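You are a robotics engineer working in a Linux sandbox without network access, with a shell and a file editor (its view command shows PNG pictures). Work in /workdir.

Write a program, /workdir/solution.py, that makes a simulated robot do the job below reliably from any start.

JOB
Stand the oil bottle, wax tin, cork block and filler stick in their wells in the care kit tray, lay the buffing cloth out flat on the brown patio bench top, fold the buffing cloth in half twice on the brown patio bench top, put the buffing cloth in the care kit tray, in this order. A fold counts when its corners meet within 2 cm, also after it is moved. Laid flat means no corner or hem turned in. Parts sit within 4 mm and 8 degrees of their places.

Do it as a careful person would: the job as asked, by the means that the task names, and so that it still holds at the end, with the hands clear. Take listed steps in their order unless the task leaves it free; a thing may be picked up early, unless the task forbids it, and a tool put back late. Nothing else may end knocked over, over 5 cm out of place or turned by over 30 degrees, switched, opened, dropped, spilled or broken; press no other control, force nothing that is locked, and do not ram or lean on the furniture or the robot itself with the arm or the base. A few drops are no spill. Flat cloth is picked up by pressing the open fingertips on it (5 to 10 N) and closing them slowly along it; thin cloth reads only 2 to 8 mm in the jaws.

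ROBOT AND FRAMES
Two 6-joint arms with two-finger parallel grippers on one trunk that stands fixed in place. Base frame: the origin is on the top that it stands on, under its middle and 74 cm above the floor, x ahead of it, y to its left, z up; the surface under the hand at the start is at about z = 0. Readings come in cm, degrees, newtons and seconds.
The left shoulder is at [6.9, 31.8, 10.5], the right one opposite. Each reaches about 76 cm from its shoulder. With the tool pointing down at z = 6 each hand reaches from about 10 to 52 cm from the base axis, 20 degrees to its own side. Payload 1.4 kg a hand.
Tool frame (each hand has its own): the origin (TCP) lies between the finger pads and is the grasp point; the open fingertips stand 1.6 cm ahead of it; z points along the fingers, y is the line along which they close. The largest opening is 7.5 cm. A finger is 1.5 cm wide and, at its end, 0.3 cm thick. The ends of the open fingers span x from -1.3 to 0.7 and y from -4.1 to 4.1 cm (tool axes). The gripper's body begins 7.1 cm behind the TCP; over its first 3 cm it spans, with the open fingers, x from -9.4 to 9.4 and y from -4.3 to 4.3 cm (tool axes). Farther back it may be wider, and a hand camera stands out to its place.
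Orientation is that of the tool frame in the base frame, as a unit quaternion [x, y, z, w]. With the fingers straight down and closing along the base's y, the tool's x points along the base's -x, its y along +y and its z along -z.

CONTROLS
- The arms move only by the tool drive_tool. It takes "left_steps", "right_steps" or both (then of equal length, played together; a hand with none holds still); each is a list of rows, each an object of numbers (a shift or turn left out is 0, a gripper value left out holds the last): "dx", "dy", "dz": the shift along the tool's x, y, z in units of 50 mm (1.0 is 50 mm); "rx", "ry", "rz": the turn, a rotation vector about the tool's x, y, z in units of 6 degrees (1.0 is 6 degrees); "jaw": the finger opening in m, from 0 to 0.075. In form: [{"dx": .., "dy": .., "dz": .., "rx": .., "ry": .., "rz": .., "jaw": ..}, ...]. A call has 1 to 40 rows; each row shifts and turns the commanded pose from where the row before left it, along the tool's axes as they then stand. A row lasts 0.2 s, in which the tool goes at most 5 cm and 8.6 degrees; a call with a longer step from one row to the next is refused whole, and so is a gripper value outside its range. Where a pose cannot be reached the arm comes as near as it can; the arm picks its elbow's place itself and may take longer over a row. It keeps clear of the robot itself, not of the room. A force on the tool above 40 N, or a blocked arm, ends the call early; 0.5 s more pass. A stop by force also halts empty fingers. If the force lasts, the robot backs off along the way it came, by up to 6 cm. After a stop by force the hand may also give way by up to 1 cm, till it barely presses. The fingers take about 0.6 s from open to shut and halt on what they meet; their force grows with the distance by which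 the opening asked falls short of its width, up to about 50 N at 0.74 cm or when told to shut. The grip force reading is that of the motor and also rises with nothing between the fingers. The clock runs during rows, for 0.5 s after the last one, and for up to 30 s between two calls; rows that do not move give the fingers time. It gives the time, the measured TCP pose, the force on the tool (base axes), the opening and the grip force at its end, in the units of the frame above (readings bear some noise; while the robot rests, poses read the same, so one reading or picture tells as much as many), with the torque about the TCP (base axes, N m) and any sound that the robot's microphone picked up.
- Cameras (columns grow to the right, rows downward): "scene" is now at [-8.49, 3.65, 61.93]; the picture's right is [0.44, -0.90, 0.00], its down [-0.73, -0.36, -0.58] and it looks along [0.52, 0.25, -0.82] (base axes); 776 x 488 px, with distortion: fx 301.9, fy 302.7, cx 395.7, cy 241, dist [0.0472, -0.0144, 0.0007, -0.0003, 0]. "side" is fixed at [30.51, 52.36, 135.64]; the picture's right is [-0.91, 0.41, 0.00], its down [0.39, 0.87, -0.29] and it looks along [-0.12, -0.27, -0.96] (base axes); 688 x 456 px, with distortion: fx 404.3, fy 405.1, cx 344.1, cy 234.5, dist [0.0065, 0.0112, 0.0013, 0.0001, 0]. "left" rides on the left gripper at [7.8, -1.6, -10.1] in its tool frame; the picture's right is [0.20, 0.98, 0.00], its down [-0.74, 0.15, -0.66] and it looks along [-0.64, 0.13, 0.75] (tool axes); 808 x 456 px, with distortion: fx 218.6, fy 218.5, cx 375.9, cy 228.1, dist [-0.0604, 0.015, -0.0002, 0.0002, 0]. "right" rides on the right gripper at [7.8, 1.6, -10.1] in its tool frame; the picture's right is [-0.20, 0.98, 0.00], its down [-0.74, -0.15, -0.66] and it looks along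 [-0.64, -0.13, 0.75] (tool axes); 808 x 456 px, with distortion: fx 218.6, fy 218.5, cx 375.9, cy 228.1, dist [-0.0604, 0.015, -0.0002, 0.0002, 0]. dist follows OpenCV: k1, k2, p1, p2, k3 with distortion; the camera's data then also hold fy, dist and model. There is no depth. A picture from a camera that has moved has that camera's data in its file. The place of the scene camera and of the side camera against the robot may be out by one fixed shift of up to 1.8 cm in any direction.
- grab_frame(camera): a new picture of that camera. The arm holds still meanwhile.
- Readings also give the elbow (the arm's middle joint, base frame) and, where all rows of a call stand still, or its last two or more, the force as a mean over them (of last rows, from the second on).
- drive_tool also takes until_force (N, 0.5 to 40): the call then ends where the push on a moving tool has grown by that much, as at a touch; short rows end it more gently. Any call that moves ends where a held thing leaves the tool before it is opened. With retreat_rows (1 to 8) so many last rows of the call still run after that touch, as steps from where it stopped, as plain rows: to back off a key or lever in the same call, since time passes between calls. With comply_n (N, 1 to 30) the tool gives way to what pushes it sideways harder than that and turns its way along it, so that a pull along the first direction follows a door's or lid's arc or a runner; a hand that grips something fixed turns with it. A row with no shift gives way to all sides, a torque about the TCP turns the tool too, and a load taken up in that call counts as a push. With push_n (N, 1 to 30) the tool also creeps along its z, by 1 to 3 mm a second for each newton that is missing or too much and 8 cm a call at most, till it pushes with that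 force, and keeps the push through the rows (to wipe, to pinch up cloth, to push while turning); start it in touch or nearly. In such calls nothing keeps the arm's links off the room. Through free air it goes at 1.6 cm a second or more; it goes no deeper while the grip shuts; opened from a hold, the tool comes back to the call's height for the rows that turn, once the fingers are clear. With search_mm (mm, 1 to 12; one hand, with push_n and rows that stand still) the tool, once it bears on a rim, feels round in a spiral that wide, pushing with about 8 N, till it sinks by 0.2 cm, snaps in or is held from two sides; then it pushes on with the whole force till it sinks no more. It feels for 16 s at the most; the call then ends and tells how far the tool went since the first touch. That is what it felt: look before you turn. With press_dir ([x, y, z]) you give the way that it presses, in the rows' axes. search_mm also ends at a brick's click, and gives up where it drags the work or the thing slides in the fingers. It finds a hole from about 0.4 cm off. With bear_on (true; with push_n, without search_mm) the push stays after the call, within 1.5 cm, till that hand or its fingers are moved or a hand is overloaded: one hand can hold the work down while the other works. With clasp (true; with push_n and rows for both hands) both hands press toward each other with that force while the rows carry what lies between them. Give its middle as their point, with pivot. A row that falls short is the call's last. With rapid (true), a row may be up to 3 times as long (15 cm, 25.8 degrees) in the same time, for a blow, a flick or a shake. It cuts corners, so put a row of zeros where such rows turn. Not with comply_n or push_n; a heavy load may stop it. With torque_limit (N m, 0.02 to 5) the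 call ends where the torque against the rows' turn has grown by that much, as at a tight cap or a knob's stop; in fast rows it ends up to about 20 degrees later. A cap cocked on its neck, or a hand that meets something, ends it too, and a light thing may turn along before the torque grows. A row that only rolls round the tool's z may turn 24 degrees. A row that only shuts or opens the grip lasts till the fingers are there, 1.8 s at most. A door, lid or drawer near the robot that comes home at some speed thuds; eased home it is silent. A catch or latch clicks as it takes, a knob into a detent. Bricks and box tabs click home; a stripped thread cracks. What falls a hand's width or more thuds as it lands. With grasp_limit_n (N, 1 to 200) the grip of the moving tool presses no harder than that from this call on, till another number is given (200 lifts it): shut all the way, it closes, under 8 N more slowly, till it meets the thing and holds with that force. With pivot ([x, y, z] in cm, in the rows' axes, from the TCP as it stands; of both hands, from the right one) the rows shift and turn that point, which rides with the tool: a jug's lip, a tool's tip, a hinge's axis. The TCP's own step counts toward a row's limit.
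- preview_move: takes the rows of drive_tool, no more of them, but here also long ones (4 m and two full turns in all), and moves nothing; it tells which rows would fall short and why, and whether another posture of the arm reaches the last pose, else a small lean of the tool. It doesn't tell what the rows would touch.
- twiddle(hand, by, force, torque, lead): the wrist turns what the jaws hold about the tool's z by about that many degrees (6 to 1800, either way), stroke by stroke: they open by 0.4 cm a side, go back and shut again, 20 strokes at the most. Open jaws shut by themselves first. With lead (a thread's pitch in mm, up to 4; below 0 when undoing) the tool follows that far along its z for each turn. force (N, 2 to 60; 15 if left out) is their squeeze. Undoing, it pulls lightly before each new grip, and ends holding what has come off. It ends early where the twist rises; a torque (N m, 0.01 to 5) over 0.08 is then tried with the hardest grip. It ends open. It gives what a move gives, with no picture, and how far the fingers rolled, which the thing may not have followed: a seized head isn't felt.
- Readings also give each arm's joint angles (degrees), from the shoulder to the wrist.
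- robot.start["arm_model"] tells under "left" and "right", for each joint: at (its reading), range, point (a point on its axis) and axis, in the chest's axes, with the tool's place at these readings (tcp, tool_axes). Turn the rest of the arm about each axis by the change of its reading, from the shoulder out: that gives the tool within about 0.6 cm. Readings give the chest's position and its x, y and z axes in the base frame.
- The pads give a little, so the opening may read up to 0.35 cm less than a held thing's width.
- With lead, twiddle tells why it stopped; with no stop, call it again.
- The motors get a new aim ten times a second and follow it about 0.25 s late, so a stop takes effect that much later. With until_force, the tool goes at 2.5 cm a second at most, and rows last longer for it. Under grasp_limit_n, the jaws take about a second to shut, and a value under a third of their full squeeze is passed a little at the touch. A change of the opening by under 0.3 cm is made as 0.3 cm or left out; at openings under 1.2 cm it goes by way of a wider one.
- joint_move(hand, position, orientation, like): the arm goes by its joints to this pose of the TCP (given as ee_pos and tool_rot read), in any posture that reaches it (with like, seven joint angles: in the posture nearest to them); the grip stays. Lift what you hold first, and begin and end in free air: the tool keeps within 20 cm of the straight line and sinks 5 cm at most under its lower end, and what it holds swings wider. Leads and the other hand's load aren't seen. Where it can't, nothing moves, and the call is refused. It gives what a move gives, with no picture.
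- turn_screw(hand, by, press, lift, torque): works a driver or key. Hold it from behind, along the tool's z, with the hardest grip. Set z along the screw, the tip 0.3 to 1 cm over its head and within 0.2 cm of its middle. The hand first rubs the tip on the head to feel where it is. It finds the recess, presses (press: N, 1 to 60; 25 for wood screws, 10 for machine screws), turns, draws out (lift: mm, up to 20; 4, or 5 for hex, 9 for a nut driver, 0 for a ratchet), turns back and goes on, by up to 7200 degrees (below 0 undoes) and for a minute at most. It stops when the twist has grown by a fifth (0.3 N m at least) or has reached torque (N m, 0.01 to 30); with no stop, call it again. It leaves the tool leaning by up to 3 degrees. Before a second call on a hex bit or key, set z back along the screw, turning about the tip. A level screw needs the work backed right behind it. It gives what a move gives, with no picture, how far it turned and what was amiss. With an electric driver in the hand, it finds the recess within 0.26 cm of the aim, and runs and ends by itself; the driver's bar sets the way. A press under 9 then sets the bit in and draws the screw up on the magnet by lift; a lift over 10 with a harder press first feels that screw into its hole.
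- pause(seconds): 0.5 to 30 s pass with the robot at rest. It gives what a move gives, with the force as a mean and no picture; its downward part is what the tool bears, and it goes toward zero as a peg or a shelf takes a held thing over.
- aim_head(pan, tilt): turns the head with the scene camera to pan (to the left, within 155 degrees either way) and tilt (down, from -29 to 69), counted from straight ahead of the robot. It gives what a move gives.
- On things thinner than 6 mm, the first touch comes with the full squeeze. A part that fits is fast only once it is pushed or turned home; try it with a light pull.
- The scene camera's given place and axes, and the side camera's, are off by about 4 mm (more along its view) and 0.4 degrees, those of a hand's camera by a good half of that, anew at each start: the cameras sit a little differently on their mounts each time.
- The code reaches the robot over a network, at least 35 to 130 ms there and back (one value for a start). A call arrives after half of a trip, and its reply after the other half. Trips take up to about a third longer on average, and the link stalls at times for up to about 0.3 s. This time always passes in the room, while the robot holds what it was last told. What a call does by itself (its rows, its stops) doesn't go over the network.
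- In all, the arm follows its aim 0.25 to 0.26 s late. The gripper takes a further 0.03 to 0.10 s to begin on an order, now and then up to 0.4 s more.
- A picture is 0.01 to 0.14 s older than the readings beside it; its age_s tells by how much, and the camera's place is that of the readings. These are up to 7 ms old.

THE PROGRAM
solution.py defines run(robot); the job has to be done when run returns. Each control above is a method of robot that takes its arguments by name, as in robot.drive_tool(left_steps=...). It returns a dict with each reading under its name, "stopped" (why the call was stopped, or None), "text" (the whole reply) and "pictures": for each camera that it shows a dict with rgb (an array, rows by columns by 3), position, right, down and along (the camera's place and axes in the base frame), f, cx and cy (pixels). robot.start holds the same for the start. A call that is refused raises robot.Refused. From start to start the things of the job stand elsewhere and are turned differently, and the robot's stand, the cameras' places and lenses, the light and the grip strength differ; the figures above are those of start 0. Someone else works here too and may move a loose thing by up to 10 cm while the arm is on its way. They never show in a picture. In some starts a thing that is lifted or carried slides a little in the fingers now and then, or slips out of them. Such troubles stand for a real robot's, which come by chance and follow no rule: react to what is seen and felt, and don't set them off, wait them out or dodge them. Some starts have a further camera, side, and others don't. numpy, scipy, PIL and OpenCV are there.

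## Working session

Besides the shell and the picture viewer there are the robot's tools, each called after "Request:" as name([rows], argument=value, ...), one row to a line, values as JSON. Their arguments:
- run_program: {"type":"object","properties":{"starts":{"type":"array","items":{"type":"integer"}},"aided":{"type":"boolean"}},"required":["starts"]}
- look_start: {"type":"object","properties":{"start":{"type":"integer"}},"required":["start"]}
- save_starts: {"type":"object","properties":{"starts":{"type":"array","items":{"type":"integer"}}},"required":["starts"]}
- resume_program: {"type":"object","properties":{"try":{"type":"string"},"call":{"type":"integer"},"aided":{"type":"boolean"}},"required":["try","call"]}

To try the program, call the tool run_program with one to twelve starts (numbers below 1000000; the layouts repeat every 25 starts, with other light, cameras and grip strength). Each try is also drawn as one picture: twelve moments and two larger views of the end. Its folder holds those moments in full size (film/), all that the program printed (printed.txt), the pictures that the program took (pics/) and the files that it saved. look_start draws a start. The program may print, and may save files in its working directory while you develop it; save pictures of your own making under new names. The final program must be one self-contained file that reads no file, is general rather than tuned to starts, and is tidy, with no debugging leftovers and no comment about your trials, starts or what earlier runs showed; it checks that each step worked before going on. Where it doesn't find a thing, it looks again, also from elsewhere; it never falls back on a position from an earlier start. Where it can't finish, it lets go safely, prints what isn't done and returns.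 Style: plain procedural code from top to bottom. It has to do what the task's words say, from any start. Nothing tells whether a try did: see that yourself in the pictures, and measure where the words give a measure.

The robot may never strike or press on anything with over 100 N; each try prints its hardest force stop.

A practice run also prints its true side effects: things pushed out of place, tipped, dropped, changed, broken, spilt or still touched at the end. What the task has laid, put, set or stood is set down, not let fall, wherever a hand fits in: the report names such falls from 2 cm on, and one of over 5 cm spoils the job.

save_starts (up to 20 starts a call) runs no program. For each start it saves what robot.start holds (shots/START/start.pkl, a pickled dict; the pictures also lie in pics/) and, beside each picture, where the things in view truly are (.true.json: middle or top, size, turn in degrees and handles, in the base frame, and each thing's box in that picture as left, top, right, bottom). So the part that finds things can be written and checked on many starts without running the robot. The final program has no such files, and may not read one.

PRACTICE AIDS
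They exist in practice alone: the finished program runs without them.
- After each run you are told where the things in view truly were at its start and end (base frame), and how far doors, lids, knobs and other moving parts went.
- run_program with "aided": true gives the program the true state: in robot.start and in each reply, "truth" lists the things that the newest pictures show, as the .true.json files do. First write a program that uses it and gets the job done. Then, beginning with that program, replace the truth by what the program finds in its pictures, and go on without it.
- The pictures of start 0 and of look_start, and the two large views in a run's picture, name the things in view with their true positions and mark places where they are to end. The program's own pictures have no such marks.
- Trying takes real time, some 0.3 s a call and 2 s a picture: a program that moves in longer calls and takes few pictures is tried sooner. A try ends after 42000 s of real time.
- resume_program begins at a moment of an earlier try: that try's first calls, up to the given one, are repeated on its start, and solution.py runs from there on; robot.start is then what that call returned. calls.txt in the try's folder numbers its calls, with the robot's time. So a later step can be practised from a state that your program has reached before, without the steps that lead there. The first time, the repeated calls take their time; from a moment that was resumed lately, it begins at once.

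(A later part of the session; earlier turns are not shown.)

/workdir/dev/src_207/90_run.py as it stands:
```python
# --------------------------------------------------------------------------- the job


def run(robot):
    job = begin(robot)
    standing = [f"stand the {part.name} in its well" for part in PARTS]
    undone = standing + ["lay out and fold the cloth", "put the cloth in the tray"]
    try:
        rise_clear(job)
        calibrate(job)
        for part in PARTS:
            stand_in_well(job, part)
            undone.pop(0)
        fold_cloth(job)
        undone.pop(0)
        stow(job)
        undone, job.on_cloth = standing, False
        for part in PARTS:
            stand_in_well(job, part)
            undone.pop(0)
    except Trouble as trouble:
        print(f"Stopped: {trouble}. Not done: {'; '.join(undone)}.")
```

Request:
run_program(starts=[197,198,199,200,201,202,203,204,205,206,207,208], aided=true)

```text
start 197: the program ran to its end; ended at 1305 s after 626 calls; force stops 0; side effects: none; picture: runs/216_start197/film.png
truly, at the start (base frame, cm): worktop oil bottle middle [53.5, 17.8, 5.2], turned -59.0 degrees; wax tin middle [46.8, -4.3, 1.9], turned 91.0 degrees; cork block middle [54.1, 30.3, 1.9], turned -54.0 degrees; filler stick middle [48.9, -14.4, 3.4], turned -143.0 degrees; buffing cloth middle [12.6, 64.3, 1.9], its own corners [[24.9, 67.2, 0.3], [12.5, 69.4, 0.1], [0.4, 66.0, 0.1], [8.5, 54.2, 0.2]], 21% lying open; brown patio bench top top [27.0, -15.0, 0.0], turned -90.0 degrees; care kit tray top [28.6, 17.0, 0.6], turned -90.0 degrees; care kit tray middle [32.5, 17.0, 1.8], turned 90.0 degrees
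truly, at the end (base frame, cm): worktop oil bottle middle [44.6, 8.3, 5.8], turned -84.0 degrees; wax tin middle [44.6, 14.8, 2.5], turned 66.0 degrees; cork block middle [44.8, 22.1, 2.5], turned -90.0 degrees; filler stick middle [44.6, 26.9, 4.0], turned -61.0 degrees; buffing cloth middle [28.4, 17.0, 1.0], its own corners [[20.1, 8.1, 1.2], [20.2, 8.5, 1.6], [19.8, 8.9, 0.7], [19.8, 8.9, 1.2]], 26% lying open; brown patio bench top top [27.0, -15.0, 0.0], turned -90.0 degrees; care kit tray top [28.5, 17.0, 0.6], turned -90.0 degrees; care kit carton middle [4.5, -61.0, 5.5], turned 96.0 degrees

start 198: the program ran to its end; ended at 1036 s after 498 calls; force stops 0; side effects: none; picture: runs/216_start198/film.png
truly, at the start (base frame, cm): worktop oil bottle middle [56.2, 26.8, 5.2], turned 71.0 degrees; wax tin middle [47.1, -12.1, 1.9], turned 107.0 degrees; cork block middle [56.1, 3.4, 1.9], turned -117.0 degrees; filler stick middle [54.0, 31.9, 3.4], turned 68.0 degrees; buffing cloth middle [14.9, 65.5, 2.0], its own corners [[26.7, 67.2, 0.3], [15.8, 70.1, 0.1], [1.7, 70.9, 0.1], [11.6, 57.3, 0.3]], 22% lying open; brown patio bench top top [27.0, -15.0, 0.0], turned -90.0 degrees; care kit tray top [28.6, 17.0, 0.6], turned -90.0 degrees
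truly, at the end (base frame, cm): worktop oil bottle middle [44.7, 8.1, 5.8], turned 86.0 degrees; wax tin middle [44.6, 14.7, 2.5], turned 102.0 degrees; cork block middle [44.7, 22.0, 2.5], turned -90.0 degrees; filler stick middle [44.8, 26.9, 4.0], turned 68.0 degrees; buffing cloth middle [28.7, 17.2, 1.1], its own corners [[20.2, 8.8, 1.6], [20.2, 8.9, 0.9], [20.7, 8.8, 0.9], [20.6, 8.9, 0.7]], 26% lying open; brown patio bench top top [27.0, -15.0, 0.0], turned -90.0 degrees; care kit tray top [28.5, 17.0, 0.6], turned -90.0 degrees; care kit carton middle [4.5, -61.0, 5.5], turned 96.0 degrees

start 199: the program ran to its end; ended at 1301 s after 602 calls; force stops 0; side effects: none; picture: runs/216_start199/film.png
truly, at the start (base frame, cm): worktop oil bottle middle [54.7, 29.2, 5.2], turned -97.0 degrees; wax tin middle [45.8, -1.0, 1.9], turned -179.0 degrees; cork block middle [54.8, 21.9, 1.9], turned -2.0 degrees; filler stick middle [47.0, 41.5, 3.4], turned 55.0 degrees; buffing cloth middle [11.0, 64.0, 1.9], its own corners [[24.6, 66.7, 0.4], [12.7, 69.8, 0.1], [1.0, 72.3, 0.1], [6.3, 52.1, 0.1]], 24% lying open; brown patio bench top top [27.0, -15.0, 0.0], turned -90.0 degrees; care kit tray top [28.6, 17.0, 0.6], turned -90.0 degrees
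truly, at the end (base frame, cm): worktop oil bottle middle [44.6, 8.2, 5.8], turned -132.0 degrees; wax tin middle [44.7, 14.6, 2.5], turned 132.0 degrees; cork block middle [44.6, 22.1, 2.5], turned 90.0 degrees; filler stick middle [44.6, 26.9, 4.0], turned 31.0 degrees; buffing cloth middle [28.3, 16.2, 1.0], its own corners [[19.3, 8.3, 1.0], [19.4, 8.5, 1.2], [20.0, 9.1, 3.0], [19.5, 8.7, 0.9]], 26% lying open; brown patio bench top top [27.0, -15.0, 0.0], turned -90.0 degrees; care kit tray top [28.5, 17.0, 0.6], turned -90.0 degrees; care kit carton middle [4.5, -61.0, 5.5], turned 96.0 degrees

start 200: the program ran to its end; ended at 1124 s after 546 calls; force stops 0; side effects: none; picture: runs/216_start200/film.png
truly, at the start (base frame, cm): worktop oil bottle middle [53.2, 29.5, 5.2], turned -67.0 degrees; wax tin middle [45.4, -4.7, 1.9], turned -56.0 degrees; cork block middle [54.7, 11.2, 1.9], turned -75.0 degrees; filler stick middle [42.1, 34.7, 3.4], turned 131.0 degrees; buffing cloth middle [10.1, 65.9, 2.1], its own corners [[22.6, 69.8, 0.1], [10.0, 71.5, 0.1], [-2.6, 70.9, 0.1], [6.6, 54.9, 0.1]], 23% lying open; brown patio bench top top [27.0, -15.0, 0.0], turned -90.0 degrees; care kit tray top [28.6, 17.0, 0.6], turned -90.0 degrees
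truly, at the end (base frame, cm): worktop oil bottle middle [44.6, 8.3, 5.8], turned -96.0 degrees; wax tin middle [44.7, 14.6, 2.5], turned -68.0 degrees; cork block middle [44.6, 21.9, 2.5], turned 90.0 degrees; filler stick middle [44.6, 26.9, 4.0], turned 119.0 degrees; buffing cloth middle [28.7, 17.7, 1.0], its own corners [[20.2, 9.4, 1.4], [20.3, 9.0, 1.2], [20.0, 9.8, 1.0], [19.8, 10.0, 0.7]], 26% lying open; brown patio bench top top [27.0, -15.0, 0.0], turned -90.0 degrees; care kit tray top [28.5, 17.0, 0.6], turned -90.0 degrees; care kit carton middle [4.5, -61.0, 5.5], turned 96.0 degrees

start 201: the program ran to its end; ended at 981 s after 498 calls; force stops 0; side effects: none; picture: runs/216_start201/film.png
truly, at the start (base frame, cm): worktop oil bottle middle [59.1, 11.1, 5.2], turned -168.0 degrees; wax tin middle [54.7, -4.2, 1.9], turned 46.0 degrees; cork block middle [46.4, 34.6, 1.9], turned -96.0 degrees; filler stick middle [58.2, 31.2, 3.4], turned 170.0 degrees; buffing cloth middle [6.2, 59.4, 2.0], its own corners [[18.7, 62.2, 0.4], [6.0, 64.0, 0.1], [-6.5, 63.4, 0.1], [1.7, 49.3, 0.1]], 21% lying open; brown patio bench top top [27.0, -15.0, 0.0], turned -90.0 degrees; care kit tray top [28.6, 17.0, 0.6], turned -90.0 degrees; care kit tray middle [32.5, 17.0, 1.8], turned 90.0 degrees
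truly, at the end (base frame, cm): worktop oil bottle middle [44.7, 8.1, 5.8], turned 162.0 degrees; wax tin middle [44.6, 14.7, 2.5], turned 82.0 degrees; cork block middle [44.7, 22.0, 2.5], turned -91.0 degrees; filler stick middle [44.6, 26.9, 4.0], turned 147.0 degrees; buffing cloth middle [28.4, 16.7, 1.0], its own corners [[19.7, 9.1, 0.8], [19.5, 9.0, 1.9], [19.3, 8.7, 1.8], [19.7, 8.9, 1.1]], 26% lying open; brown patio bench top top [27.0, -15.0, 0.0], turned -90.0 degrees; care kit tray top [28.5, 17.0, 0.6], turned -90.0 degrees; care kit carton middle [4.5, -61.0, 5.5], turned 96.0 degrees

start 202: the program ran to its end; ended at 1145 s after 571 calls; force stops 0; side effects: none; picture: runs/216_start202/film.png
truly, at the start (base frame, cm): worktop oil bottle middle [55.1, 28.2, 5.2], turned -165.0 degrees; wax tin middle [38.1, -0.2, 1.9], turned 90.0 degrees; cork block middle [55.9, 15.9, 1.9], turned -34.0 degrees; filler stick middle [47.9, 39.7, 3.4], turned 169.0 degrees; buffing cloth middle [3.6, 62.9, 2.3], its own corners [[15.2, 65.5, 0.2], [3.1, 68.2, 0.1], [-8.2, 65.7, -0.8], [-0.4, 55.2, 0.1]], 18% lying open; brown patio bench top top [27.0, -15.0, 0.0], turned -90.0 degrees; care kit tray top [28.6, 17.0, 0.6], turned -90.0 degrees
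truly, at the end (base frame, cm): worktop oil bottle middle [44.8, 8.1, 5.8], turned 145.0 degrees; wax tin middle [44.7, 14.6, 2.5], turned 101.0 degrees; cork block middle [44.7, 22.1, 2.5], turned -89.0 degrees; filler stick middle [44.6, 26.8, 4.0], turned 157.0 degrees; buffing cloth middle [29.0, 15.7, 1.0], its own corners [[20.2, 8.0, 0.9], [20.2, 8.0, 0.7], [19.8, 8.4, 1.7], [19.5, 8.3, 0.9]], 26% lying open; brown patio bench top top [27.0, -15.0, 0.0], turned -90.0 degrees; care kit tray top [28.6, 17.0, 0.6], turned -90.0 degrees; care kit carton middle [4.5, -61.0, 5.5], turned 96.0 degrees

start 203: the program ran to its end; ended at 1904 s after 877 calls; force stops 1, the hardest at 48 N; side effects: none; picture: runs/216_start203/film.png
truly, at the start (base frame, cm): worktop oil bottle middle [55.5, 34.7, 5.2], turned 19.0 degrees; wax tin middle [54.6, 17.0, 1.9], turned 84.0 degrees; cork block middle [43.9, -9.1, 1.9], turned 10.0 degrees; filler stick middle [51.9, 7.6, 3.4], turned 30.0 degrees; buffing cloth middle [12.0, 70.8, 2.0], its own corners [[25.5, 74.9, 0.3], [13.2, 75.7, 0.1], [1.7, 78.3, 0.1], [7.1, 63.5, 0.3]], 24% lying open; brown patio bench top top [27.0, -10.0, 0.0], turned -90.0 degrees; care kit tray top [28.6, 22.0, 0.6], turned -90.0 degrees; care kit tray middle [32.5, 22.0, 1.8], turned 90.0 degrees; care kit carton middle [4.5, -56.0, 5.5], turned 96.0 degrees
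truly, at the end (base frame, cm): worktop oil bottle middle [44.7, 13.2, 5.8], turned -28.0 degrees; wax tin middle [44.7, 19.8, 2.5], turned 84.0 degrees; cork block middle [44.9, 26.9, 2.5], turned 90.0 degrees; filler stick middle [44.8, 31.9, 4.0], turned 31.0 degrees; buffing cloth middle [27.4, -9.7, 0.6], its own corners [[32.0, -26.6, 0.2], [35.3, 5.4, 1.1], [33.5, 1.2, 0.1], [36.0, -25.4, 0.9]], 39% lying open; brown patio bench top top [27.0, -10.0, 0.0], turned -90.0 degrees; care kit tray top [28.7, 22.0, 0.6], turned -90.0 degrees; care kit carton middle [4.5, -56.0, 5.5], turned 96.0 degrees; care kit tray middle [32.6, 22.0, 1.8], turned 90.0 degrees; unit leg carton middle [-10.5, -90.0, 8.0], turned 82.0 degrees

start 204: the program ran to its end; ended at 1213 s after 589 calls; force stops 0; side effects: none; picture: runs/216_start204/film.png
truly, at the start (base frame, cm): worktop oil bottle middle [46.5, -9.8, 5.2], turned 160.0 degrees; wax tin middle [53.8, 25.9, 1.9], turned -67.0 degrees; cork block middle [53.7, 37.6, 1.9], turned -82.0 degrees; filler stick middle [37.2, 40.2, 3.4], turned 32.0 degrees; buffing cloth middle [5.6, 63.0, 1.8], its own corners [[18.3, 65.6, 0.3], [6.0, 67.8, 0.1], [-6.3, 68.9, 0.1], [0.5, 50.2, 0.1]], 23% lying open; brown patio bench top top [27.0, -15.0, 0.0], turned -90.0 degrees; care kit tray top [28.6, 17.0, 0.6], turned -90.0 degrees; care kit tray middle [32.5, 17.0, 1.8], turned 90.0 degrees
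truly, at the end (base frame, cm): worktop oil bottle middle [44.6, 8.1, 5.8], turned -174.0 degrees; wax tin middle [44.6, 14.6, 2.5], turned -116.0 degrees; cork block middle [44.7, 22.0, 2.5], turned -90.0 degrees; filler stick middle [44.6, 26.8, 4.0], turned 20.0 degrees; buffing cloth middle [28.4, 17.4, 1.0], its own corners [[20.2, 8.9, 1.7], [20.5, 8.7, 1.6], [20.2, 8.8, 1.2], [20.1, 8.9, 0.7]], 26% lying open; brown patio bench top top [27.0, -15.0, 0.0], turned -90.0 degrees; care kit tray top [28.5, 17.0, 0.6], turned -90.0 degrees; care kit carton middle [4.5, -61.0, 5.5], turned 96.0 degrees

start 205: the program ran to its end; ended at 1382 s after 694 calls; force stops 0; side effects: none; picture: runs/216_start205/film.png
truly, at the start (base frame, cm): worktop oil bottle middle [50.2, 34.7, 5.2], turned 119.0 degrees; wax tin middle [39.8, -10.5, 1.9], turned -20.0 degrees; cork block middle [54.2, 0.0, 1.9], turned 137.0 degrees; filler stick middle [59.3, 22.9, 3.4], turned 0.0 degrees; buffing cloth middle [9.4, 66.1, 2.1], its own corners [[22.5, 68.5, 0.4], [10.2, 70.7, 0.1], [-3.1, 69.0, 0.1], [5.3, 56.1, 0.1]], 20% lying open; brown patio bench top top [27.0, -15.0, 0.0], turned -90.0 degrees; care kit tray top [28.6, 17.0, 0.6], turned -90.0 degrees; care kit tray middle [32.5, 17.0, 1.8], turned 90.0 degrees
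truly, at the end (base frame, cm): worktop oil bottle middle [44.7, 8.1, 5.8], turned 51.0 degrees; wax tin middle [44.9, 14.6, 2.5], turned -19.0 degrees; cork block middle [44.7, 22.0, 2.5], turned -90.0 degrees; filler stick middle [44.9, 26.8, 4.0], turned -13.0 degrees; buffing cloth middle [28.7, 17.4, 1.0], its own corners [[20.0, 9.4, 0.9], [21.0, 8.9, 1.9], [19.9, 9.2, 2.0], [20.3, 9.7, 1.4]], 26% lying open; brown patio bench top top [27.0, -15.0, 0.0], turned -90.0 degrees; care kit tray top [28.6, 17.0, 0.6], turned -90.0 degrees; care kit carton middle [4.5, -61.0, 5.5], turned 96.0 degrees

start 206: the program ran to its end; ended at 1072 s after 541 calls; force stops 0; side effects: none; picture: runs/216_start206/film.png
truly, at the start (base frame, cm): worktop oil bottle middle [33.8, 31.9, 5.2], turned 75.0 degrees; wax tin middle [50.3, 11.6, 1.9], turned 68.0 degrees; cork block middle [42.0, -11.5, 1.9], turned 112.0 degrees; filler stick middle [48.8, 24.8, 3.4], turned 80.0 degrees; buffing cloth middle [7.4, 60.4, 2.1], its own corners [[20.1, 64.6, 0.2], [7.4, 65.3, 0.1], [-5.5, 65.3, 0.1], [2.8, 50.8, 0.1]], 21% lying open; brown patio bench top top [22.0, -20.0, 0.0], turned -90.0 degrees; care kit tray top [23.6, 12.0, 0.6], turned -90.0 degrees; care kit tray middle [27.5, 12.0, 1.8], turned 90.0 degrees
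truly, at the end (base frame, cm): worktop oil bottle middle [39.6, 3.3, 5.8], turned 17.0 degrees; wax tin middle [39.6, 9.7, 2.5], turned 47.0 degrees; cork block middle [39.7, 17.1, 2.5], turned -90.0 degrees; filler stick middle [39.6, 21.9, 4.0], turned 7.0 degrees; buffing cloth middle [22.2, 11.6, 1.0], its own corners [[11.7, 5.8, 1.8], [11.7, 5.5, 1.7], [12.4, 6.3, 0.9], [14.1, 6.8, 0.8]], 27% lying open; brown patio bench top top [22.0, -20.0, 0.0], turned -90.0 degrees; care kit tray top [23.6, 12.0, 0.6], turned -90.0 degrees; care kit carton middle [-0.5, -66.0, 5.5], turned 96.0 degrees

start 207: the program ran to its end; ended at 1427 s after 640 calls; force stops 0; side effects: none; picture: runs/216_start207/film.png
truly, at the start (base frame, cm): worktop oil bottle middle [53.2, 27.9, 5.2], turned 9.0 degrees; wax tin middle [52.4, -5.6, 1.9], turned 126.0 degrees; cork block middle [53.3, 14.3, 1.9], turned -157.0 degrees; filler stick middle [44.9, 38.1, 3.4], turned -67.0 degrees; buffing cloth middle [13.4, 66.2, 1.8], its own corners [[26.0, 69.8, 0.3], [13.4, 71.7, 0.1], [-0.5, 70.2, 0.1], [9.1, 59.8, 0.4]], 25% lying open; brown patio bench top top [27.0, -15.0, 0.0], turned -90.0 degrees; care kit tray top [28.6, 17.0, 0.6], turned -90.0 degrees
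truly, at the end (base frame, cm): worktop oil bottle middle [44.7, 8.3, 5.8], turned -27.0 degrees; wax tin middle [44.7, 14.7, 2.5], turned -98.0 degrees; cork block middle [44.8, 22.0, 2.5], turned -90.0 degrees; filler stick middle [44.7, 26.7, 4.0], turned -79.0 degrees; buffing cloth middle [28.4, 17.2, 1.0], its own corners [[19.6, 8.6, 1.4], [19.8, 9.3, 0.9], [19.9, 9.3, 0.7], [20.1, 8.6, 1.6]], 26% lying open; brown patio bench top top [27.0, -15.0, 0.0], turned -90.0 degrees; care kit tray top [28.6, 17.0, 0.6], turned -90.0 degrees; care kit carton middle [4.5, -61.0, 5.5], turned 96.0 degrees

start 208: the program ran to its end; ended at 1572 s after 706 calls; force stops 0; side effects: none; picture: runs/216_start208/film.png
truly, at the start (base frame, cm): worktop oil bottle middle [42.6, 29.3, 5.2], turned 31.0 degrees; wax tin middle [42.1, -13.8, 1.9], turned 126.0 degrees; cork block middle [50.9, 5.6, 1.9], turned 99.0 degrees; filler stick middle [49.2, 17.9, 3.4], turned 178.0 degrees; buffing cloth middle [1.6, 58.6, 2.2], its own corners [[14.3, 62.4, 0.4], [2.4, 64.9, 0.1], [-9.1, 63.7, 0.1], [-3.6, 49.6, 0.1]], 21% lying open; brown patio bench top top [22.0, -20.0, 0.0], turned -90.0 degrees; care kit tray top [23.6, 12.0, 0.6], turned -90.0 degrees; care kit tray middle [27.5, 12.0, 1.8], turned 90.0 degrees
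truly, at the end (base frame, cm): worktop oil bottle middle [39.6, 3.4, 5.8], turned -76.0 degrees; wax tin middle [39.9, 9.7, 2.5], turned 128.0 degrees; cork block middle [39.6, 17.1, 2.5], turned -90.0 degrees; filler stick middle [39.8, 21.9, 4.0], turned -169.0 degrees; buffing cloth middle [22.3, 11.1, 1.0], its own corners [[12.5, 5.7, 0.7], [12.5, 4.3, 1.0], [11.7, 4.6, 0.7], [12.6, 5.8, 0.9]], 26% lying open; brown patio bench top top [22.0, -20.0, 0.0], turned -90.0 degrees; care kit tray top [23.5, 12.0, 0.6], turned -90.0 degrees; care kit carton middle [-0.5, -66.0, 5.5], turned 96.0 degrees
```

```bash
cd /workdir/dev; python3 sum2.py 216
```

```text
== 216_start197 parts@306.2 0.21 0.27 IN 0.4 0.3 OUT 0.36 IN 0.94(g2=1.3,s-0.3) turned0.94(g2=1.0,s1.6) turned0.88 IN 0.98(g1=1.2,s1.4) 0.98(g1=1.2,s1.4) 0.97(g1=1.4,s-0.3) 0.97(g1=1.5,s-0.4) 0.97(g1=1.6,s-0.5) turned0.93(g0=1.3,s1.5) turned0.92(g0=1.2,s1.1) IN 0.98(g0=1.0,s-0.4) 0.98(g0=0.6,s-0.1) FOLD[496]1.5/1.8 FOLD[504]1.5/1.8 FOLD[567]1.9 STOW[569]1.9 STOW[577]1.3 STOW[585]1.3 STOW[617]1.1 parts@1295.2
== 216_start198 !<the wax tin isn't where it was> parts@339.9 0.22 0.14 0.13 0.17 0.35 IN 0.42 OUT 0.89 IN 0.98(g0=0.6,s0.0) 0.98(g2=0.6,s0.1) FOLD[376]0.4/0.6 FOLD[384]0.4/0.6 FOLD[447]1.0 STOW[449]1.0 STOW[457]1.0 STOW[489]1.0 parts@1025.1
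== 216_start199 parts@303.8 0.24 0.34 OUT 0.39 IN 0.47 OUT 0.42 IN 0.64 OUT !<the arms would meet> 0.64 OUT !<the arms would meet> 0.65 OUT 0.9 IN 0.94(g3=1.6,s-2.8) turned0.86 turned0.78 IN 0.94(g1=1.0,s1.8) 0.94(g1=1.2,s2.1) 0.98(g1=1.5,s0.2) 0.99(g1=1.2,s-0.4) FOLD[472]1.1/1.1 FOLD[480]0.9/1.2 FOLD[543]2.3 STOW[545]2.3 STOW[553]2.2 STOW[561]2.0 STOW[593]2.3 parts@1289.6
== 216_start200 parts@305.9 0.23 0.27 OUT 0.38 IN 0.89 turned0.89 turned0.83 IN 0.92(g2=0.5,s-2.6) turned0.91(g1=0.6,s1.1) turned0.86 IN 0.97(g3=1.1,s0.7) 0.97(g3=1.3,s0.8) !<right hand out of reach, approached as far as th> 0.97(g3=1.3,s0.8) 0.99(g3=1.0,s0.1) 0.99(g3=1.1,s0.1) FOLD[400]0.3/0.8 FOLD[408]0.2/0.8 FOLD[416]0.3/0.8 FOLD[479]1.5 STOW[481]1.5 STOW[489]1.4 STOW[497]1.4 STOW[505]1.2 STOW[537]1.2 parts@1113.5
== 216_start201 parts@291.5 0.21 0.34 IN 0.52 OUT 0.82 IN 0.92(g1=1.5,s3.5) turned0.9 turned0.91(g1=1.2,s-2.6) IN 0.95(g0=2.0,s1.1) 0.99(g0=0.9,s-0.5) 0.99(g0=0.7,s-0.4) FOLD[368]0.2/0.3 FOLD[376]0.2/0.2 FOLD[439]0.9 STOW[441]0.9 STOW[449]0.8 STOW[457]0.7 STOW[489]1.1 parts@969.9
== 216_start202 parts@305.5 0.18 0.26 0.26 IN 0.33 OUT 0.84 IN 0.82 OUT 0.92(g2=1.4,s-0.7) IN 0.98(g0=0.6,s-0.0) 0.98(g2=0.6,s0.1) !<the cloth isn't held by its middle> 0.69 OUT 0.97(g2=0.7,s-0.7) 0.98(g2=0.7,s-0.4) FOLD[441]0.2/0.5 FOLD[449]0.3/0.4 FOLD[457]0.4/0.4 FOLD[520]1.3 STOW[522]1.3 STOW[530]1.3 STOW[562]1.1 parts@1136.0
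== 216_start203 parts@267.8 0.24 0.34 OUT 0.4 IN !<(left hand): the force on the tool passed its li> 0.53 IN 0.54 OUT 0.37 IN 0.97(g1=2.3,s2.1) 0.98(g1=2.3,s1.9) 0.98(g1=2.2,s1.9) turned0.95(g0=2.6,s-1.0) turned0.94(g0=2.8,s-1.4) IN 0.96(g0=1.6,s-1.2) 0.98(g0=1.0,s-0.4) 0.98(g0=1.0,s-0.3) FOLD[398]0.2/0.4 FOLD[406]0.3/0.4 FOLD[469]1.3 STOW[471]1.3 STOW[479]1.2 STOW[487]1.4 STOW[495]1.4 !<the folded cloth's corners don't meet> 0.26 OUT 0.38 IN 0.98(g0=1.0,s-0.9) 0.98(g0=1.0,s-0.8) 0.98(g0=1.1,s-0.8) 0.98(g0=1.1,s-0.7) FOLD[617]0.3/0.5 FOLD[625]0.3/0.5 !<the left hand can't reach [ 32.2 -24.    4.3]> 0.5 IN 0.37 OUT 0.87 IN 0.91(g1=1.6,s2.4) turned0.78 turned0.7 IN 0.91(g3=0.7,s0.2) turned0.89 IN 0.99(g0=1.0,s0.8) 0.99(g0=0.9,s0.6) 0.98(g0=0.9,s0.2) FOLD[836]0.1/0.3 FOLD[844]0.2/0.3 !<the left hand can't reach [ 32.1 -24.2   4.3]> 0.51 IN 0.39     if name=='flat' and job.reading['time']>LIMIT[0]: log(s); raise KeyError('time') KeyError: 'time'
== 216_start204 parts@261.8 0.23 0.32 OUT 0.36 IN 0.45 IN 0.96(g1=1.7,s3.2) 0.97(g0=1.3,s2.2) turned0.93(g0=1.5,s-1.2) turned0.89 IN 0.99(g2=1.3,s-1.1) 0.99(g2=1.3,s-1.0) 0.99(g2=1.3,s-1.0) 0.99(g2=1.3,s-1.1) 0.99(g2=1.3,s-1.0) turned0.96(g3=1.9,s0.5) IN 0.98(g1=0.9,s1.0) 0.98(g3=1.0,s1.0) 0.98(g3=1.0,s1.0) 0.97(g1=1.1,s0.3) FOLD[459]0.5/1.2 FOLD[467]0.5/1.1 FOLD[530]1.1 STOW[532]1.1 STOW[540]1.2 STOW[548]0.9 STOW[580]1.0 parts@1203.3
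== 216_start205 parts@309.5 0.2 0.26 OUT 0.45 IN 0.95(g2=1.1,s0.0) 0.95(g2=1.1,s-0.1) FOLD[299]0.4/1.3 FOLD[307]0.5/1.4 FOLD[315]0.4/1.4 FOLD[378]2.6 STOW[380]2.6 STOW[388]2.3 STOW[396]2.3 !<the folded cloth's corners don't meet> 0.25 OUT 0.35 IN 0.55 OUT 0.94(g3=1.5,s0.1) 0.94(g2=1.1,s-0.2) IN 0.98(g0=0.7,s-0.3) 0.98(g0=0.8,s-0.3) FOLD[564]0.2/1.4 FOLD[572]0.2/1.4 FOLD[635]1.6 STOW[637]1.6 STOW[645]1.5 STOW[653]1.4 STOW[685]1.5 parts@1372.7
== 216_start206 parts@342.5 0.21 0.29 OUT 0.28 IN 0.45 OUT 0.58 IN 0.77 OUT 0.85 IN 0.98(g1=1.0,s0.0) 0.99(g1=1.0,s0.5) 0.99(g1=1.2,s0.1) FOLD[410]0.4/1.3 FOLD[418]0.5/1.4 FOLD[481]2.5 STOW[483]2.5 STOW[491]2.6 STOW[499]2.6 STOW[532]2.9 parts@1060.8
== 216_start207 parts@313.0 0.25 0.32 OUT 0.38 IN 0.69 OUT 0.87 IN 0.8 turned0.76 turned0.72 IN 0.89 turned0.85 turned0.8 IN 0.9 turned0.88 IN !<there is no free way for the hand> 0.88 IN !<there is no free way for the hand> 0.88 IN !<there is no free way for the hand> 0.88 IN 0.98(g1=2.0,s2.0) 0.98(g1=2.1,s2.0) 0.98(g1=2.2,s2.0) turned0.94(g0=2.8,s-0.1) turned0.92(g0=2.5,s-0.8) IN 0.98(g0=1.5,s-0.9) 0.97(g0=1.1,s-0.3) 0.97(g0=1.1,s-0.3) FOLD[498]0.3/0.5 FOLD[506]0.3/0.5 FOLD[580]1.5 STOW[582]1.5 STOW[590]1.4 STOW[598]1.2 STOW[631]1.2 parts@1418.4
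== 216_start208 parts@310.0 0.21 0.34 IN 0.54 OUT 0.88 IN 0.88 turned0.84 turned0.82 IN 0.83 turned0.79 turned0.81 IN !<the fingers don't get hold of the cloth> 0.81 TURN_ROUND 0.8 OUT 0.9 IN 0.91(g0=1.1,s1.5) turned0.78 turned0.76 IN 0.96(g2=1.6,s-0.3) 0.97(g2=3.1,s-0.6) 0.97(g2=6.3,s-3.2) turned0.9 turned0.87 IN 0.97(g0=0.8,s-1.0) 0.98(g0=0.8,s-0.6) 0.98(g0=0.8,s-0.7) 0.98(g0=0.8,s-0.6) moved0.97(g0=0.9,s-1.0) FOLD[575]0.4/0.5 FOLD[583]0.4/0.6 FOLD[646]1.8 STOW[648]1.8 STOW[656]1.9 STOW[664]1.7 STOW[697]1.5 parts@1561.8
```

```bash
cd /workdir/dev && python3 sum2.py 216 2>&1 | head -300
```

```text
== 216_start197 parts@306.2 0.21 0.27 IN 0.4 0.3 OUT 0.36 IN 0.94(g2=1.3,s-0.3) turned0.94(g2=1.0,s1.6) turned0.88 IN 0.98(g1=1.2,s1.4) 0.98(g1=1.2,s1.4) 0.97(g1=1.4,s-0.3) 0.97(g1=1.5,s-0.4) 0.97(g1=1.6,s-0.5) turned0.93(g0=1.3,s1.5) turned0.92(g0=1.2,s1.1) IN 0.98(g0=1.0,s-0.4) 0.98(g0=0.6,s-0.1) FOLD[496]1.5/1.8 FOLD[504]1.5/1.8 FOLD[567]1.9 STOW[569]1.9 STOW[577]1.3 STOW[585]1.3 STOW[617]1.1 parts@1295.2
== 216_start198 !<the wax tin isn't where it was> parts@339.9 0.22 0.14 0.13 0.17 0.35 IN 0.42 OUT 0.89 IN 0.98(g0=0.6,s0.0) 0.98(g2=0.6,s0.1) FOLD[376]0.4/0.6 FOLD[384]0.4/0.6 FOLD[447]1.0 STOW[449]1.0 STOW[457]1.0 STOW[489]1.0 parts@1025.1
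== 216_start199 parts@303.8 0.24 0.34 OUT 0.39 IN 0.47 OUT 0.42 IN 0.64 OUT !<the arms would meet> 0.64 OUT !<the arms would meet> 0.65 OUT 0.9 IN 0.94(g3=1.6,s-2.8) turned0.86 turned0.78 IN 0.94(g1=1.0,s1.8) 0.94(g1=1.2,s2.1) 0.98(g1=1.5,s0.2) 0.99(g1=1.2,s-0.4) FOLD[472]1.1/1.1 FOLD[480]0.9/1.2 FOLD[543]2.3 STOW[545]2.3 STOW[553]2.2 STOW[561]2.0 STOW[593]2.3 parts@1289.6
== 216_start200 parts@305.9 0.23 0.27 OUT 0.38 IN 0.89 turned0.89 turned0.83 IN 0.92(g2=0.5,s-2.6) turned0.91(g1=0.6,s1.1) turned0.86 IN 0.97(g3=1.1,s0.7) 0.97(g3=1.3,s0.8) !<right hand out of reach, approached as far as th> 0.97(g3=1.3,s0.8) 0.99(g3=1.0,s0.1) 0.99(g3=1.1,s0.1) FOLD[400]0.3/0.8 FOLD[408]0.2/0.8 FOLD[416]0.3/0.8 FOLD[479]1.5 STOW[481]1.5 STOW[489]1.4 STOW[497]1.4 STOW[505]1.2 STOW[537]1.2 parts@1113.5
== 216_start201 parts@291.5 0.21 0.34 IN 0.52 OUT 0.82 IN 0.92(g1=1.5,s3.5) turned0.9 turned0.91(g1=1.2,s-2.6) IN 0.95(g0=2.0,s1.1) 0.99(g0=0.9,s-0.5) 0.99(g0=0.7,s-0.4) FOLD[368]0.2/0.3 FOLD[376]0.2/0.2 FOLD[439]0.9 STOW[441]0.9 STOW[449]0.8 STOW[457]0.7 STOW[489]1.1 parts@969.9
== 216_start202 parts@305.5 0.18 0.26 0.26 IN 0.33 OUT 0.84 IN 0.82 OUT 0.92(g2=1.4,s-0.7) IN 0.98(g0=0.6,s-0.0) 0.98(g2=0.6,s0.1) !<the cloth isn't held by its middle> 0.69 OUT 0.97(g2=0.7,s-0.7) 0.98(g2=0.7,s-0.4) FOLD[441]0.2/0.5 FOLD[449]0.3/0.4 FOLD[457]0.4/0.4 FOLD[520]1.3 STOW[522]1.3 STOW[530]1.3 STOW[562]1.1 parts@1136.0
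== 216_start203 parts@267.8 0.24 0.34 OUT 0.4 IN !<(left hand): the force on the tool passed its li> 0.53 IN 0.54 OUT 0.37 IN 0.97(g1=2.3,s2.1) 0.98(g1=2.3,s1.9) 0.98(g1=2.2,s1.9) turned0.95(g0=2.6,s-1.0) turned0.94(g0=2.8,s-1.4) IN 0.96(g0=1.6,s-1.2) 0.98(g0=1.0,s-0.4) 0.98(g0=1.0,s-0.3) FOLD[398]0.2/0.4 FOLD[406]0.3/0.4 FOLD[469]1.3 STOW[471]1.3 STOW[479]1.2 STOW[487]1.4 STOW[495]1.4 !<the folded cloth's corners don't meet> 0.26 OUT 0.38 IN 0.98(g0=1.0,s-0.9) 0.98(g0=1.0,s-0.8) 0.98(g0=1.1,s-0.8) 0.98(g0=1.1,s-0.7) FOLD[617]0.3/0.5 FOLD[625]0.3/0.5 !<the left hand can't reach [ 32.2 -24.    4.3]> 0.5 IN 0.37 OUT 0.87 IN 0.91(g1=1.6,s2.4) turned0.78 turned0.7 IN 0.91(g3=0.7,s0.2) turned0.89 IN 0.99(g0=1.0,s0.8) 0.99(g0=0.9,s0.6) 0.98(g0=0.9,s0.2) FOLD[836]0.1/0.3 FOLD[844]0.2/0.3 !<the left hand can't reach [ 32.1 -24.2   4.3]> 0.51 IN 0.39     if name=='flat' and job.reading['time']>LIMIT[0]: log(s); raise KeyError('time') KeyError: 'time'
== 216_start204 parts@261.8 0.23 0.32 OUT 0.36 IN 0.45 IN 0.96(g1=1.7,s3.2) 0.97(g0=1.3,s2.2) turned0.93(g0=1.5,s-1.2) turned0.89 IN 0.99(g2=1.3,s-1.1) 0.99(g2=1.3,s-1.0) 0.99(g2=1.3,s-1.0) 0.99(g2=1.3,s-1.1) 0.99(g2=1.3,s-1.0) turned0.96(g3=1.9,s0.5) IN 0.98(g1=0.9,s1.0) 0.98(g3=1.0,s1.0) 0.98(g3=1.0,s1.0) 0.97(g1=1.1,s0.3) FOLD[459]0.5/1.2 FOLD[467]0.5/1.1 FOLD[530]1.1 STOW[532]1.1 STOW[540]1.2 STOW[548]0.9 STOW[580]1.0 parts@1203.3
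== 216_start205 parts@309.5 0.2 0.26 OUT 0.45 IN 0.95(g2=1.1,s0.0) 0.95(g2=1.1,s-0.1) FOLD[299]0.4/1.3 FOLD[307]0.5/1.4 FOLD[315]0.4/1.4 FOLD[378]2.6 STOW[380]2.6 STOW[388]2.3 STOW[396]2.3 !<the folded cloth's corners don't meet> 0.25 OUT 0.35 IN 0.55 OUT 0.94(g3=1.5,s0.1) 0.94(g2=1.1,s-0.2) IN 0.98(g0=0.7,s-0.3) 0.98(g0=0.8,s-0.3) FOLD[564]0.2/1.4 FOLD[572]0.2/1.4 FOLD[635]1.6 STOW[637]1.6 STOW[645]1.5 STOW[653]1.4 STOW[685]1.5 parts@1372.7
== 216_start206 parts@342.5 0.21 0.29 OUT 0.28 IN 0.45 OUT 0.58 IN 0.77 OUT 0.85 IN 0.98(g1=1.0,s0.0) 0.99(g1=1.0,s0.5) 0.99(g1=1.2,s0.1) FOLD[410]0.4/1.3 FOLD[418]0.5/1.4 FOLD[481]2.5 STOW[483]2.5 STOW[491]2.6 STOW[499]2.6 STOW[532]2.9 parts@1060.8
== 216_start207 parts@313.0 0.25 0.32 OUT 0.38 IN 0.69 OUT 0.87 IN 0.8 turned0.76 turned0.72 IN 0.89 turned0.85 turned0.8 IN 0.9 turned0.88 IN !<there is no free way for the hand> 0.88 IN !<there is no free way for the hand> 0.88 IN !<there is no free way for the hand> 0.88 IN 0.98(g1=2.0,s2.0) 0.98(g1=2.1,s2.0) 0.98(g1=2.2,s2.0) turned0.94(g0=2.8,s-0.1) turned0.92(g0=2.5,s-0.8) IN 0.98(g0=1.5,s-0.9) 0.97(g0=1.1,s-0.3) 0.97(g0=1.1,s-0.3) FOLD[498]0.3/0.5 FOLD[506]0.3/0.5 FOLD[580]1.5 STOW[582]1.5 STOW[590]1.4 STOW[598]1.2 STOW[631]1.2 parts@1418.4
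== 216_start208 parts@310.0 0.21 0.34 IN 0.54 OUT 0.88 IN 0.88 turned0.84 turned0.82 IN 0.83 turned0.79 turned0.81 IN !<the fingers don't get hold of the cloth> 0.81 TURN_ROUND 0.8 OUT 0.9 IN 0.91(g0=1.1,s1.5) turned0.78 turned0.76 IN 0.96(g2=1.6,s-0.3) 0.97(g2=3.1,s-0.6) 0.97(g2=6.3,s-3.2) turned0.9 turned0.87 IN 0.97(g0=0.8,s-1.0) 0.98(g0=0.8,s-0.6) 0.98(g0=0.8,s-0.7) 0.98(g0=0.8,s-0.6) moved0.97(g0=0.9,s-1.0) FOLD[575]0.4/0.5 FOLD[583]0.4/0.6 FOLD[646]1.8 STOW[648]1.8 STOW[656]1.9 STOW[664]1.7 STOW[697]1.5 parts@1561.8
```

```bash
cd /workdir/dev/src && wc -l *.py && cat 90_run.py 80_stow.py
```

```text
    81 00_head.py
   247 10_geometry.py
    83 20_hand.py
   157 30_tray.py
   281 40_motion.py
   115 50_looking.py
   172 60_part_sight.py
    91 62_parts.py
   233 64_stand.py
   162 70_cloth.py
   169 72_pinch.py
   252 74_flatten.py
   126 76_fold.py
   215 78_flip.py
   113 80_stow.py
    45 90_run.py
  2542 total
# --------------------------------------------------------------------------- the job


def do_cloth(job):
    """Lay the cloth flat, fold it twice and stow it; where that goes wrong, it is begun again from the flat cloth."""
    job.edge = bench_edge(job)
    for _ in range(8):
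        job.undone = list(CLOTH_STEPS)
        shape = lay_flat(job)
        try:
            job.undone.pop(0)
            fold_again(job, fold_once(job, shape))
            job.undone.pop(0)
            return stow(job)
        except Trouble as trouble:
            job.trace("TROUBLE", trouble)
            problem = trouble
            put_cloth_down(job)
    raise Trouble(problem)


def do_parts(job, later_steps):
    """See to it that each part stands in its well."""
    job.undone = [f"stand the {part.name} in its well" for part in PARTS] + list(later_steps)
    for part in PARTS:
        stand_in_well(job, part)
        job.undone.pop(0)


def run(robot):
    job = begin(robot)
    try:
        rise_clear(job)
        calibrate(job)
        do_parts(job, CLOTH_STEPS)
        job.on_cloth = True
        do_cloth(job)
        job.on_cloth = False
        do_parts(job, ())
    except Trouble as trouble:
        print(f"Stopped: {trouble}. Not done: {'; '.join(job.undone)}.")
        with contextlib.suppress(Trouble):
            if job.on_cloth:
                put_cloth_down(job)
            park(job)
# --------------------------------------------------------------------------- stowing the cloth


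def see_bay(job):
    """The folded cloth's shape and the pose of the tray's bay."""
    park(job)
    view = look_towards(job, job.tray[0] - (0, 10, 0))
    shape = cloth_shape(job, view, 0.8)
    follow_tray(job, view)
    job.hook("stow", shape)
    return shape or see_cloth(job), compose(job.tray, (at_height(BAY_CENTRE, 0), np.eye(3)))


def hem_stagger(job, shape, angle, side):
    """How far lower layers stand out from upper ones at a corner opposite the last fold, which faces a heading:
    away from that fold, and sideways. The right hand's camera looks at their shaded edges from outside."""
    out, along, _ = rot_z(angle).T
    corners, outward = np.c_[four_sides(shape).corners, np.zeros(4)], (-out, side * along)
    corner = corners[np.argmax(corners @ sum(outward))] + (ground_level(job, at_height(shape.middle, 0)) + 0.4) * UP
    axes = attitude(angle - 12 - 25 * side)
    tip = at_height(corner + 2.5 * sum(outward) - axes @ job.mount["right"][0], 2.2 + 3.3 * corner[2])
    travel(job, {"right": nearest_pose(job, "right", tip, axes, job.q["right"])}, {"right": 7.5})
    note(job, job.robot.pause(seconds=0.5))
    view, staggers = look(job, "right"), []
    light, yellow = np.log(smooth(view, 0.6)[..., :2].sum(-1) + 10), cloth_hue(view)
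    depths, runs = np.arange(-3.5, 6, 0.05)[:, None], np.arange(2.5, 7, 0.15)
    for facing, sideways in (outward, outward[::-1]):
        inward = depths + np.linspace(-0.3, 0.3, 21)[:, None, None] * (runs - runs[0])
        pixels = project(view, corner - inward[..., None] * facing - runs[:, None] * sideways)
        bright, on_cloth = sample(light, pixels), ndimage.minimum_filter1d(sample(yellow, pixels), 9, axis=1) > 0.5
        steps = np.percentile((np.roll(bright, -3, 1) - bright) * on_cloth, 30, axis=2).max(0)[:-10]
        outermost = np.argmax(on_cloth[10, :, :6].mean(1) > 0.5) - 4
        edges = np.flatnonzero((steps > 0.04) & (steps == ndimage.maximum_filter1d(steps, 9)))
        staggers.append(0.05 * (edges - outermost).max(initial=0))
    job.trace("  stagger", side, np.round(staggers, 1))
    job.hook("stag")
    return staggers


def take_fold(job, fold, angle):
    """Take a fold that faces a heading by its faces: the right hand holds the cloth down while the left slips a finger under it.

    The finger goes in with a sawing motion; pushed in straight, it would roll the fold up.
    """
    def finger_at(depth, z, side=0):
        return side_pose(job, "left", axes, fold - depth * out + side * along + z * UP)

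    out, along, _ = rot_z(angle).T
    fold, corner = (at_height(fold, 0) + shift * along for shift in (FOLD_GRIP, FOLDED_SIDE / 2))
    axes = rot(62 * along) @ attitude(angle - 90)
    pin = {"right": nearest_pose(job, "right", fold - 6.5 * out - 0.7 * along + 0.4 * UP, attitude(angle, 25))}
    if clearance(job, "left", [finger_at(-3, 0), finger_at(-3, 0, -4)], SIDE_OPENING).min() < 0.5:
        raise Trouble("there is no room for the hand beside the fold")
    travel(job, {"left": finger_at(-3, 3.5), "right": above(pin["right"], 3)}, {"left": SIDE_OPENING, "right": 7.5})
    note(job, job.robot.pause(seconds=0.5))
    fold = fold + (find_corner(job, "left", corner, (out, along)) - fold) @ out * out
    press(job, pin, {"right": 4.0})
    come_to(job, {"left": finger_at(-3, 1, -4)})
    glide(job, {"left": [finger_at(-2.4, -0.5, -4)]}, 0.5)
    glide(job, {"left": [finger_at(depth, -0.5, side) for depth, side in ((-1.8, -4), (-0.5, 1), (1, -4), (2.2, 1), (2.7, -3), (2.7, 0.3))]}, 0.8)
    job.hook("sunder")
    ease_off(job, pin, 4.0)
    clamp(job, "left", axes, fold - 2.7 * out + 0.2 * UP, 0.8 * UP)
    job.hook("sshut")
    park(job, ["right"])
    if not holds_cloth(job, "left"):
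        raise Trouble("the fingers don't get hold of the folded cloth")


def draw_in(job, bay):
    """Draw the cloth that the left hand holds by its fold over the tray's wall, and slip the fingers off it."""
    (x, y, _), wall, lane = place_points(invert(bay), tip_of(tool(job, "left"))), -TRAY_HALF[1], 0.7 - FOLD_GRIP
    # Near its own foot the hand leans away from that.
    lean = rot_y(np.clip(4 * (28 - bay[0][0]), 0, 20))
    for tilt, step, route in ((45, 2, [(x, y + 3, 3), (lane, wall - 3, 9.5), (lane, wall + 2, 10)]),
                              (35, 0.9, [(lane, wall + 6, 9), (lane, wall + 11, 6.5), (lane, 4.5, 3), (lane, 6, 1.8)])):
        carry(job, {"left": place_points(bay, route)}, {"left": bay[1] @ rot_x(-tilt) @ lean @ DOWN}, step)
    set_jaws(job, {"left": [2.2]})
    carry(job, {"left": place_points(bay, [(lane, 8, 4.5), (lane, 8, 9)])}, step=1)
    job.hook("sin")


def stow(job):
    """Turn the folded cloth's last fold towards the tray, and draw it by that fold into the bay; its corners have to stay together."""
    angle, sideways = 180.0, 0.0
    for _ in range(9):
        shape, bay = see_bay(job)
        local = place_points(invert(bay), np.c_[shape.points, np.zeros(len(shape.points))])
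        stowed = inside(BAY_HALF, (0, 0), local, 0).mean()
        fold, hems, angle = facing_side(shape, angle)
        job.trace("  in bay", stowed, local.min(0), local.max(0), "length", round(norm(fold - hems), 1))
        turn, ready = wrap(heading(bay[1][:, 1]) - angle), np.array([max(bay[0][0], 26.5), min(bay[0][1] - 30, -15.5)])
        if 0 < stowed < 0.985:
            break
        if not stowed and (not -14 < turn < 8 or np.any(np.abs(fold - ready) > (3.5, 3))):
            slide(job, (fold + hems) / 2, ready - FOLDED_SIDE / 2 * bay[1][:2, 1], 1.12 * turn, {"right": np.zeros(2)}, 7.5, 11.0)
            angle += turn
            continue
        back, sideways = np.max([hem_stagger(job, shape, angle, side) for side in ((1,) if stowed else (-1, 1))] + [(0, sideways)], axis=0)
        if math.hypot(back, sideways) > FOLD_SLACK or norm(fold - hems) > FOLDED_SIDE + 1.4:
            raise Trouble("the folded cloth's corners don't meet")
        if stowed:
            return
        try:
            job.berth = CLOSE_BERTH
            take_fold(job, fold, angle)
            draw_in(job, bay)
        except Trouble as trouble:
            job.trace("TROUBLE", trouble)
            put_cloth_down(job)
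        finally:
            job.berth = BERTH
    raise Trouble("the cloth doesn't come to lie in the bay")
```

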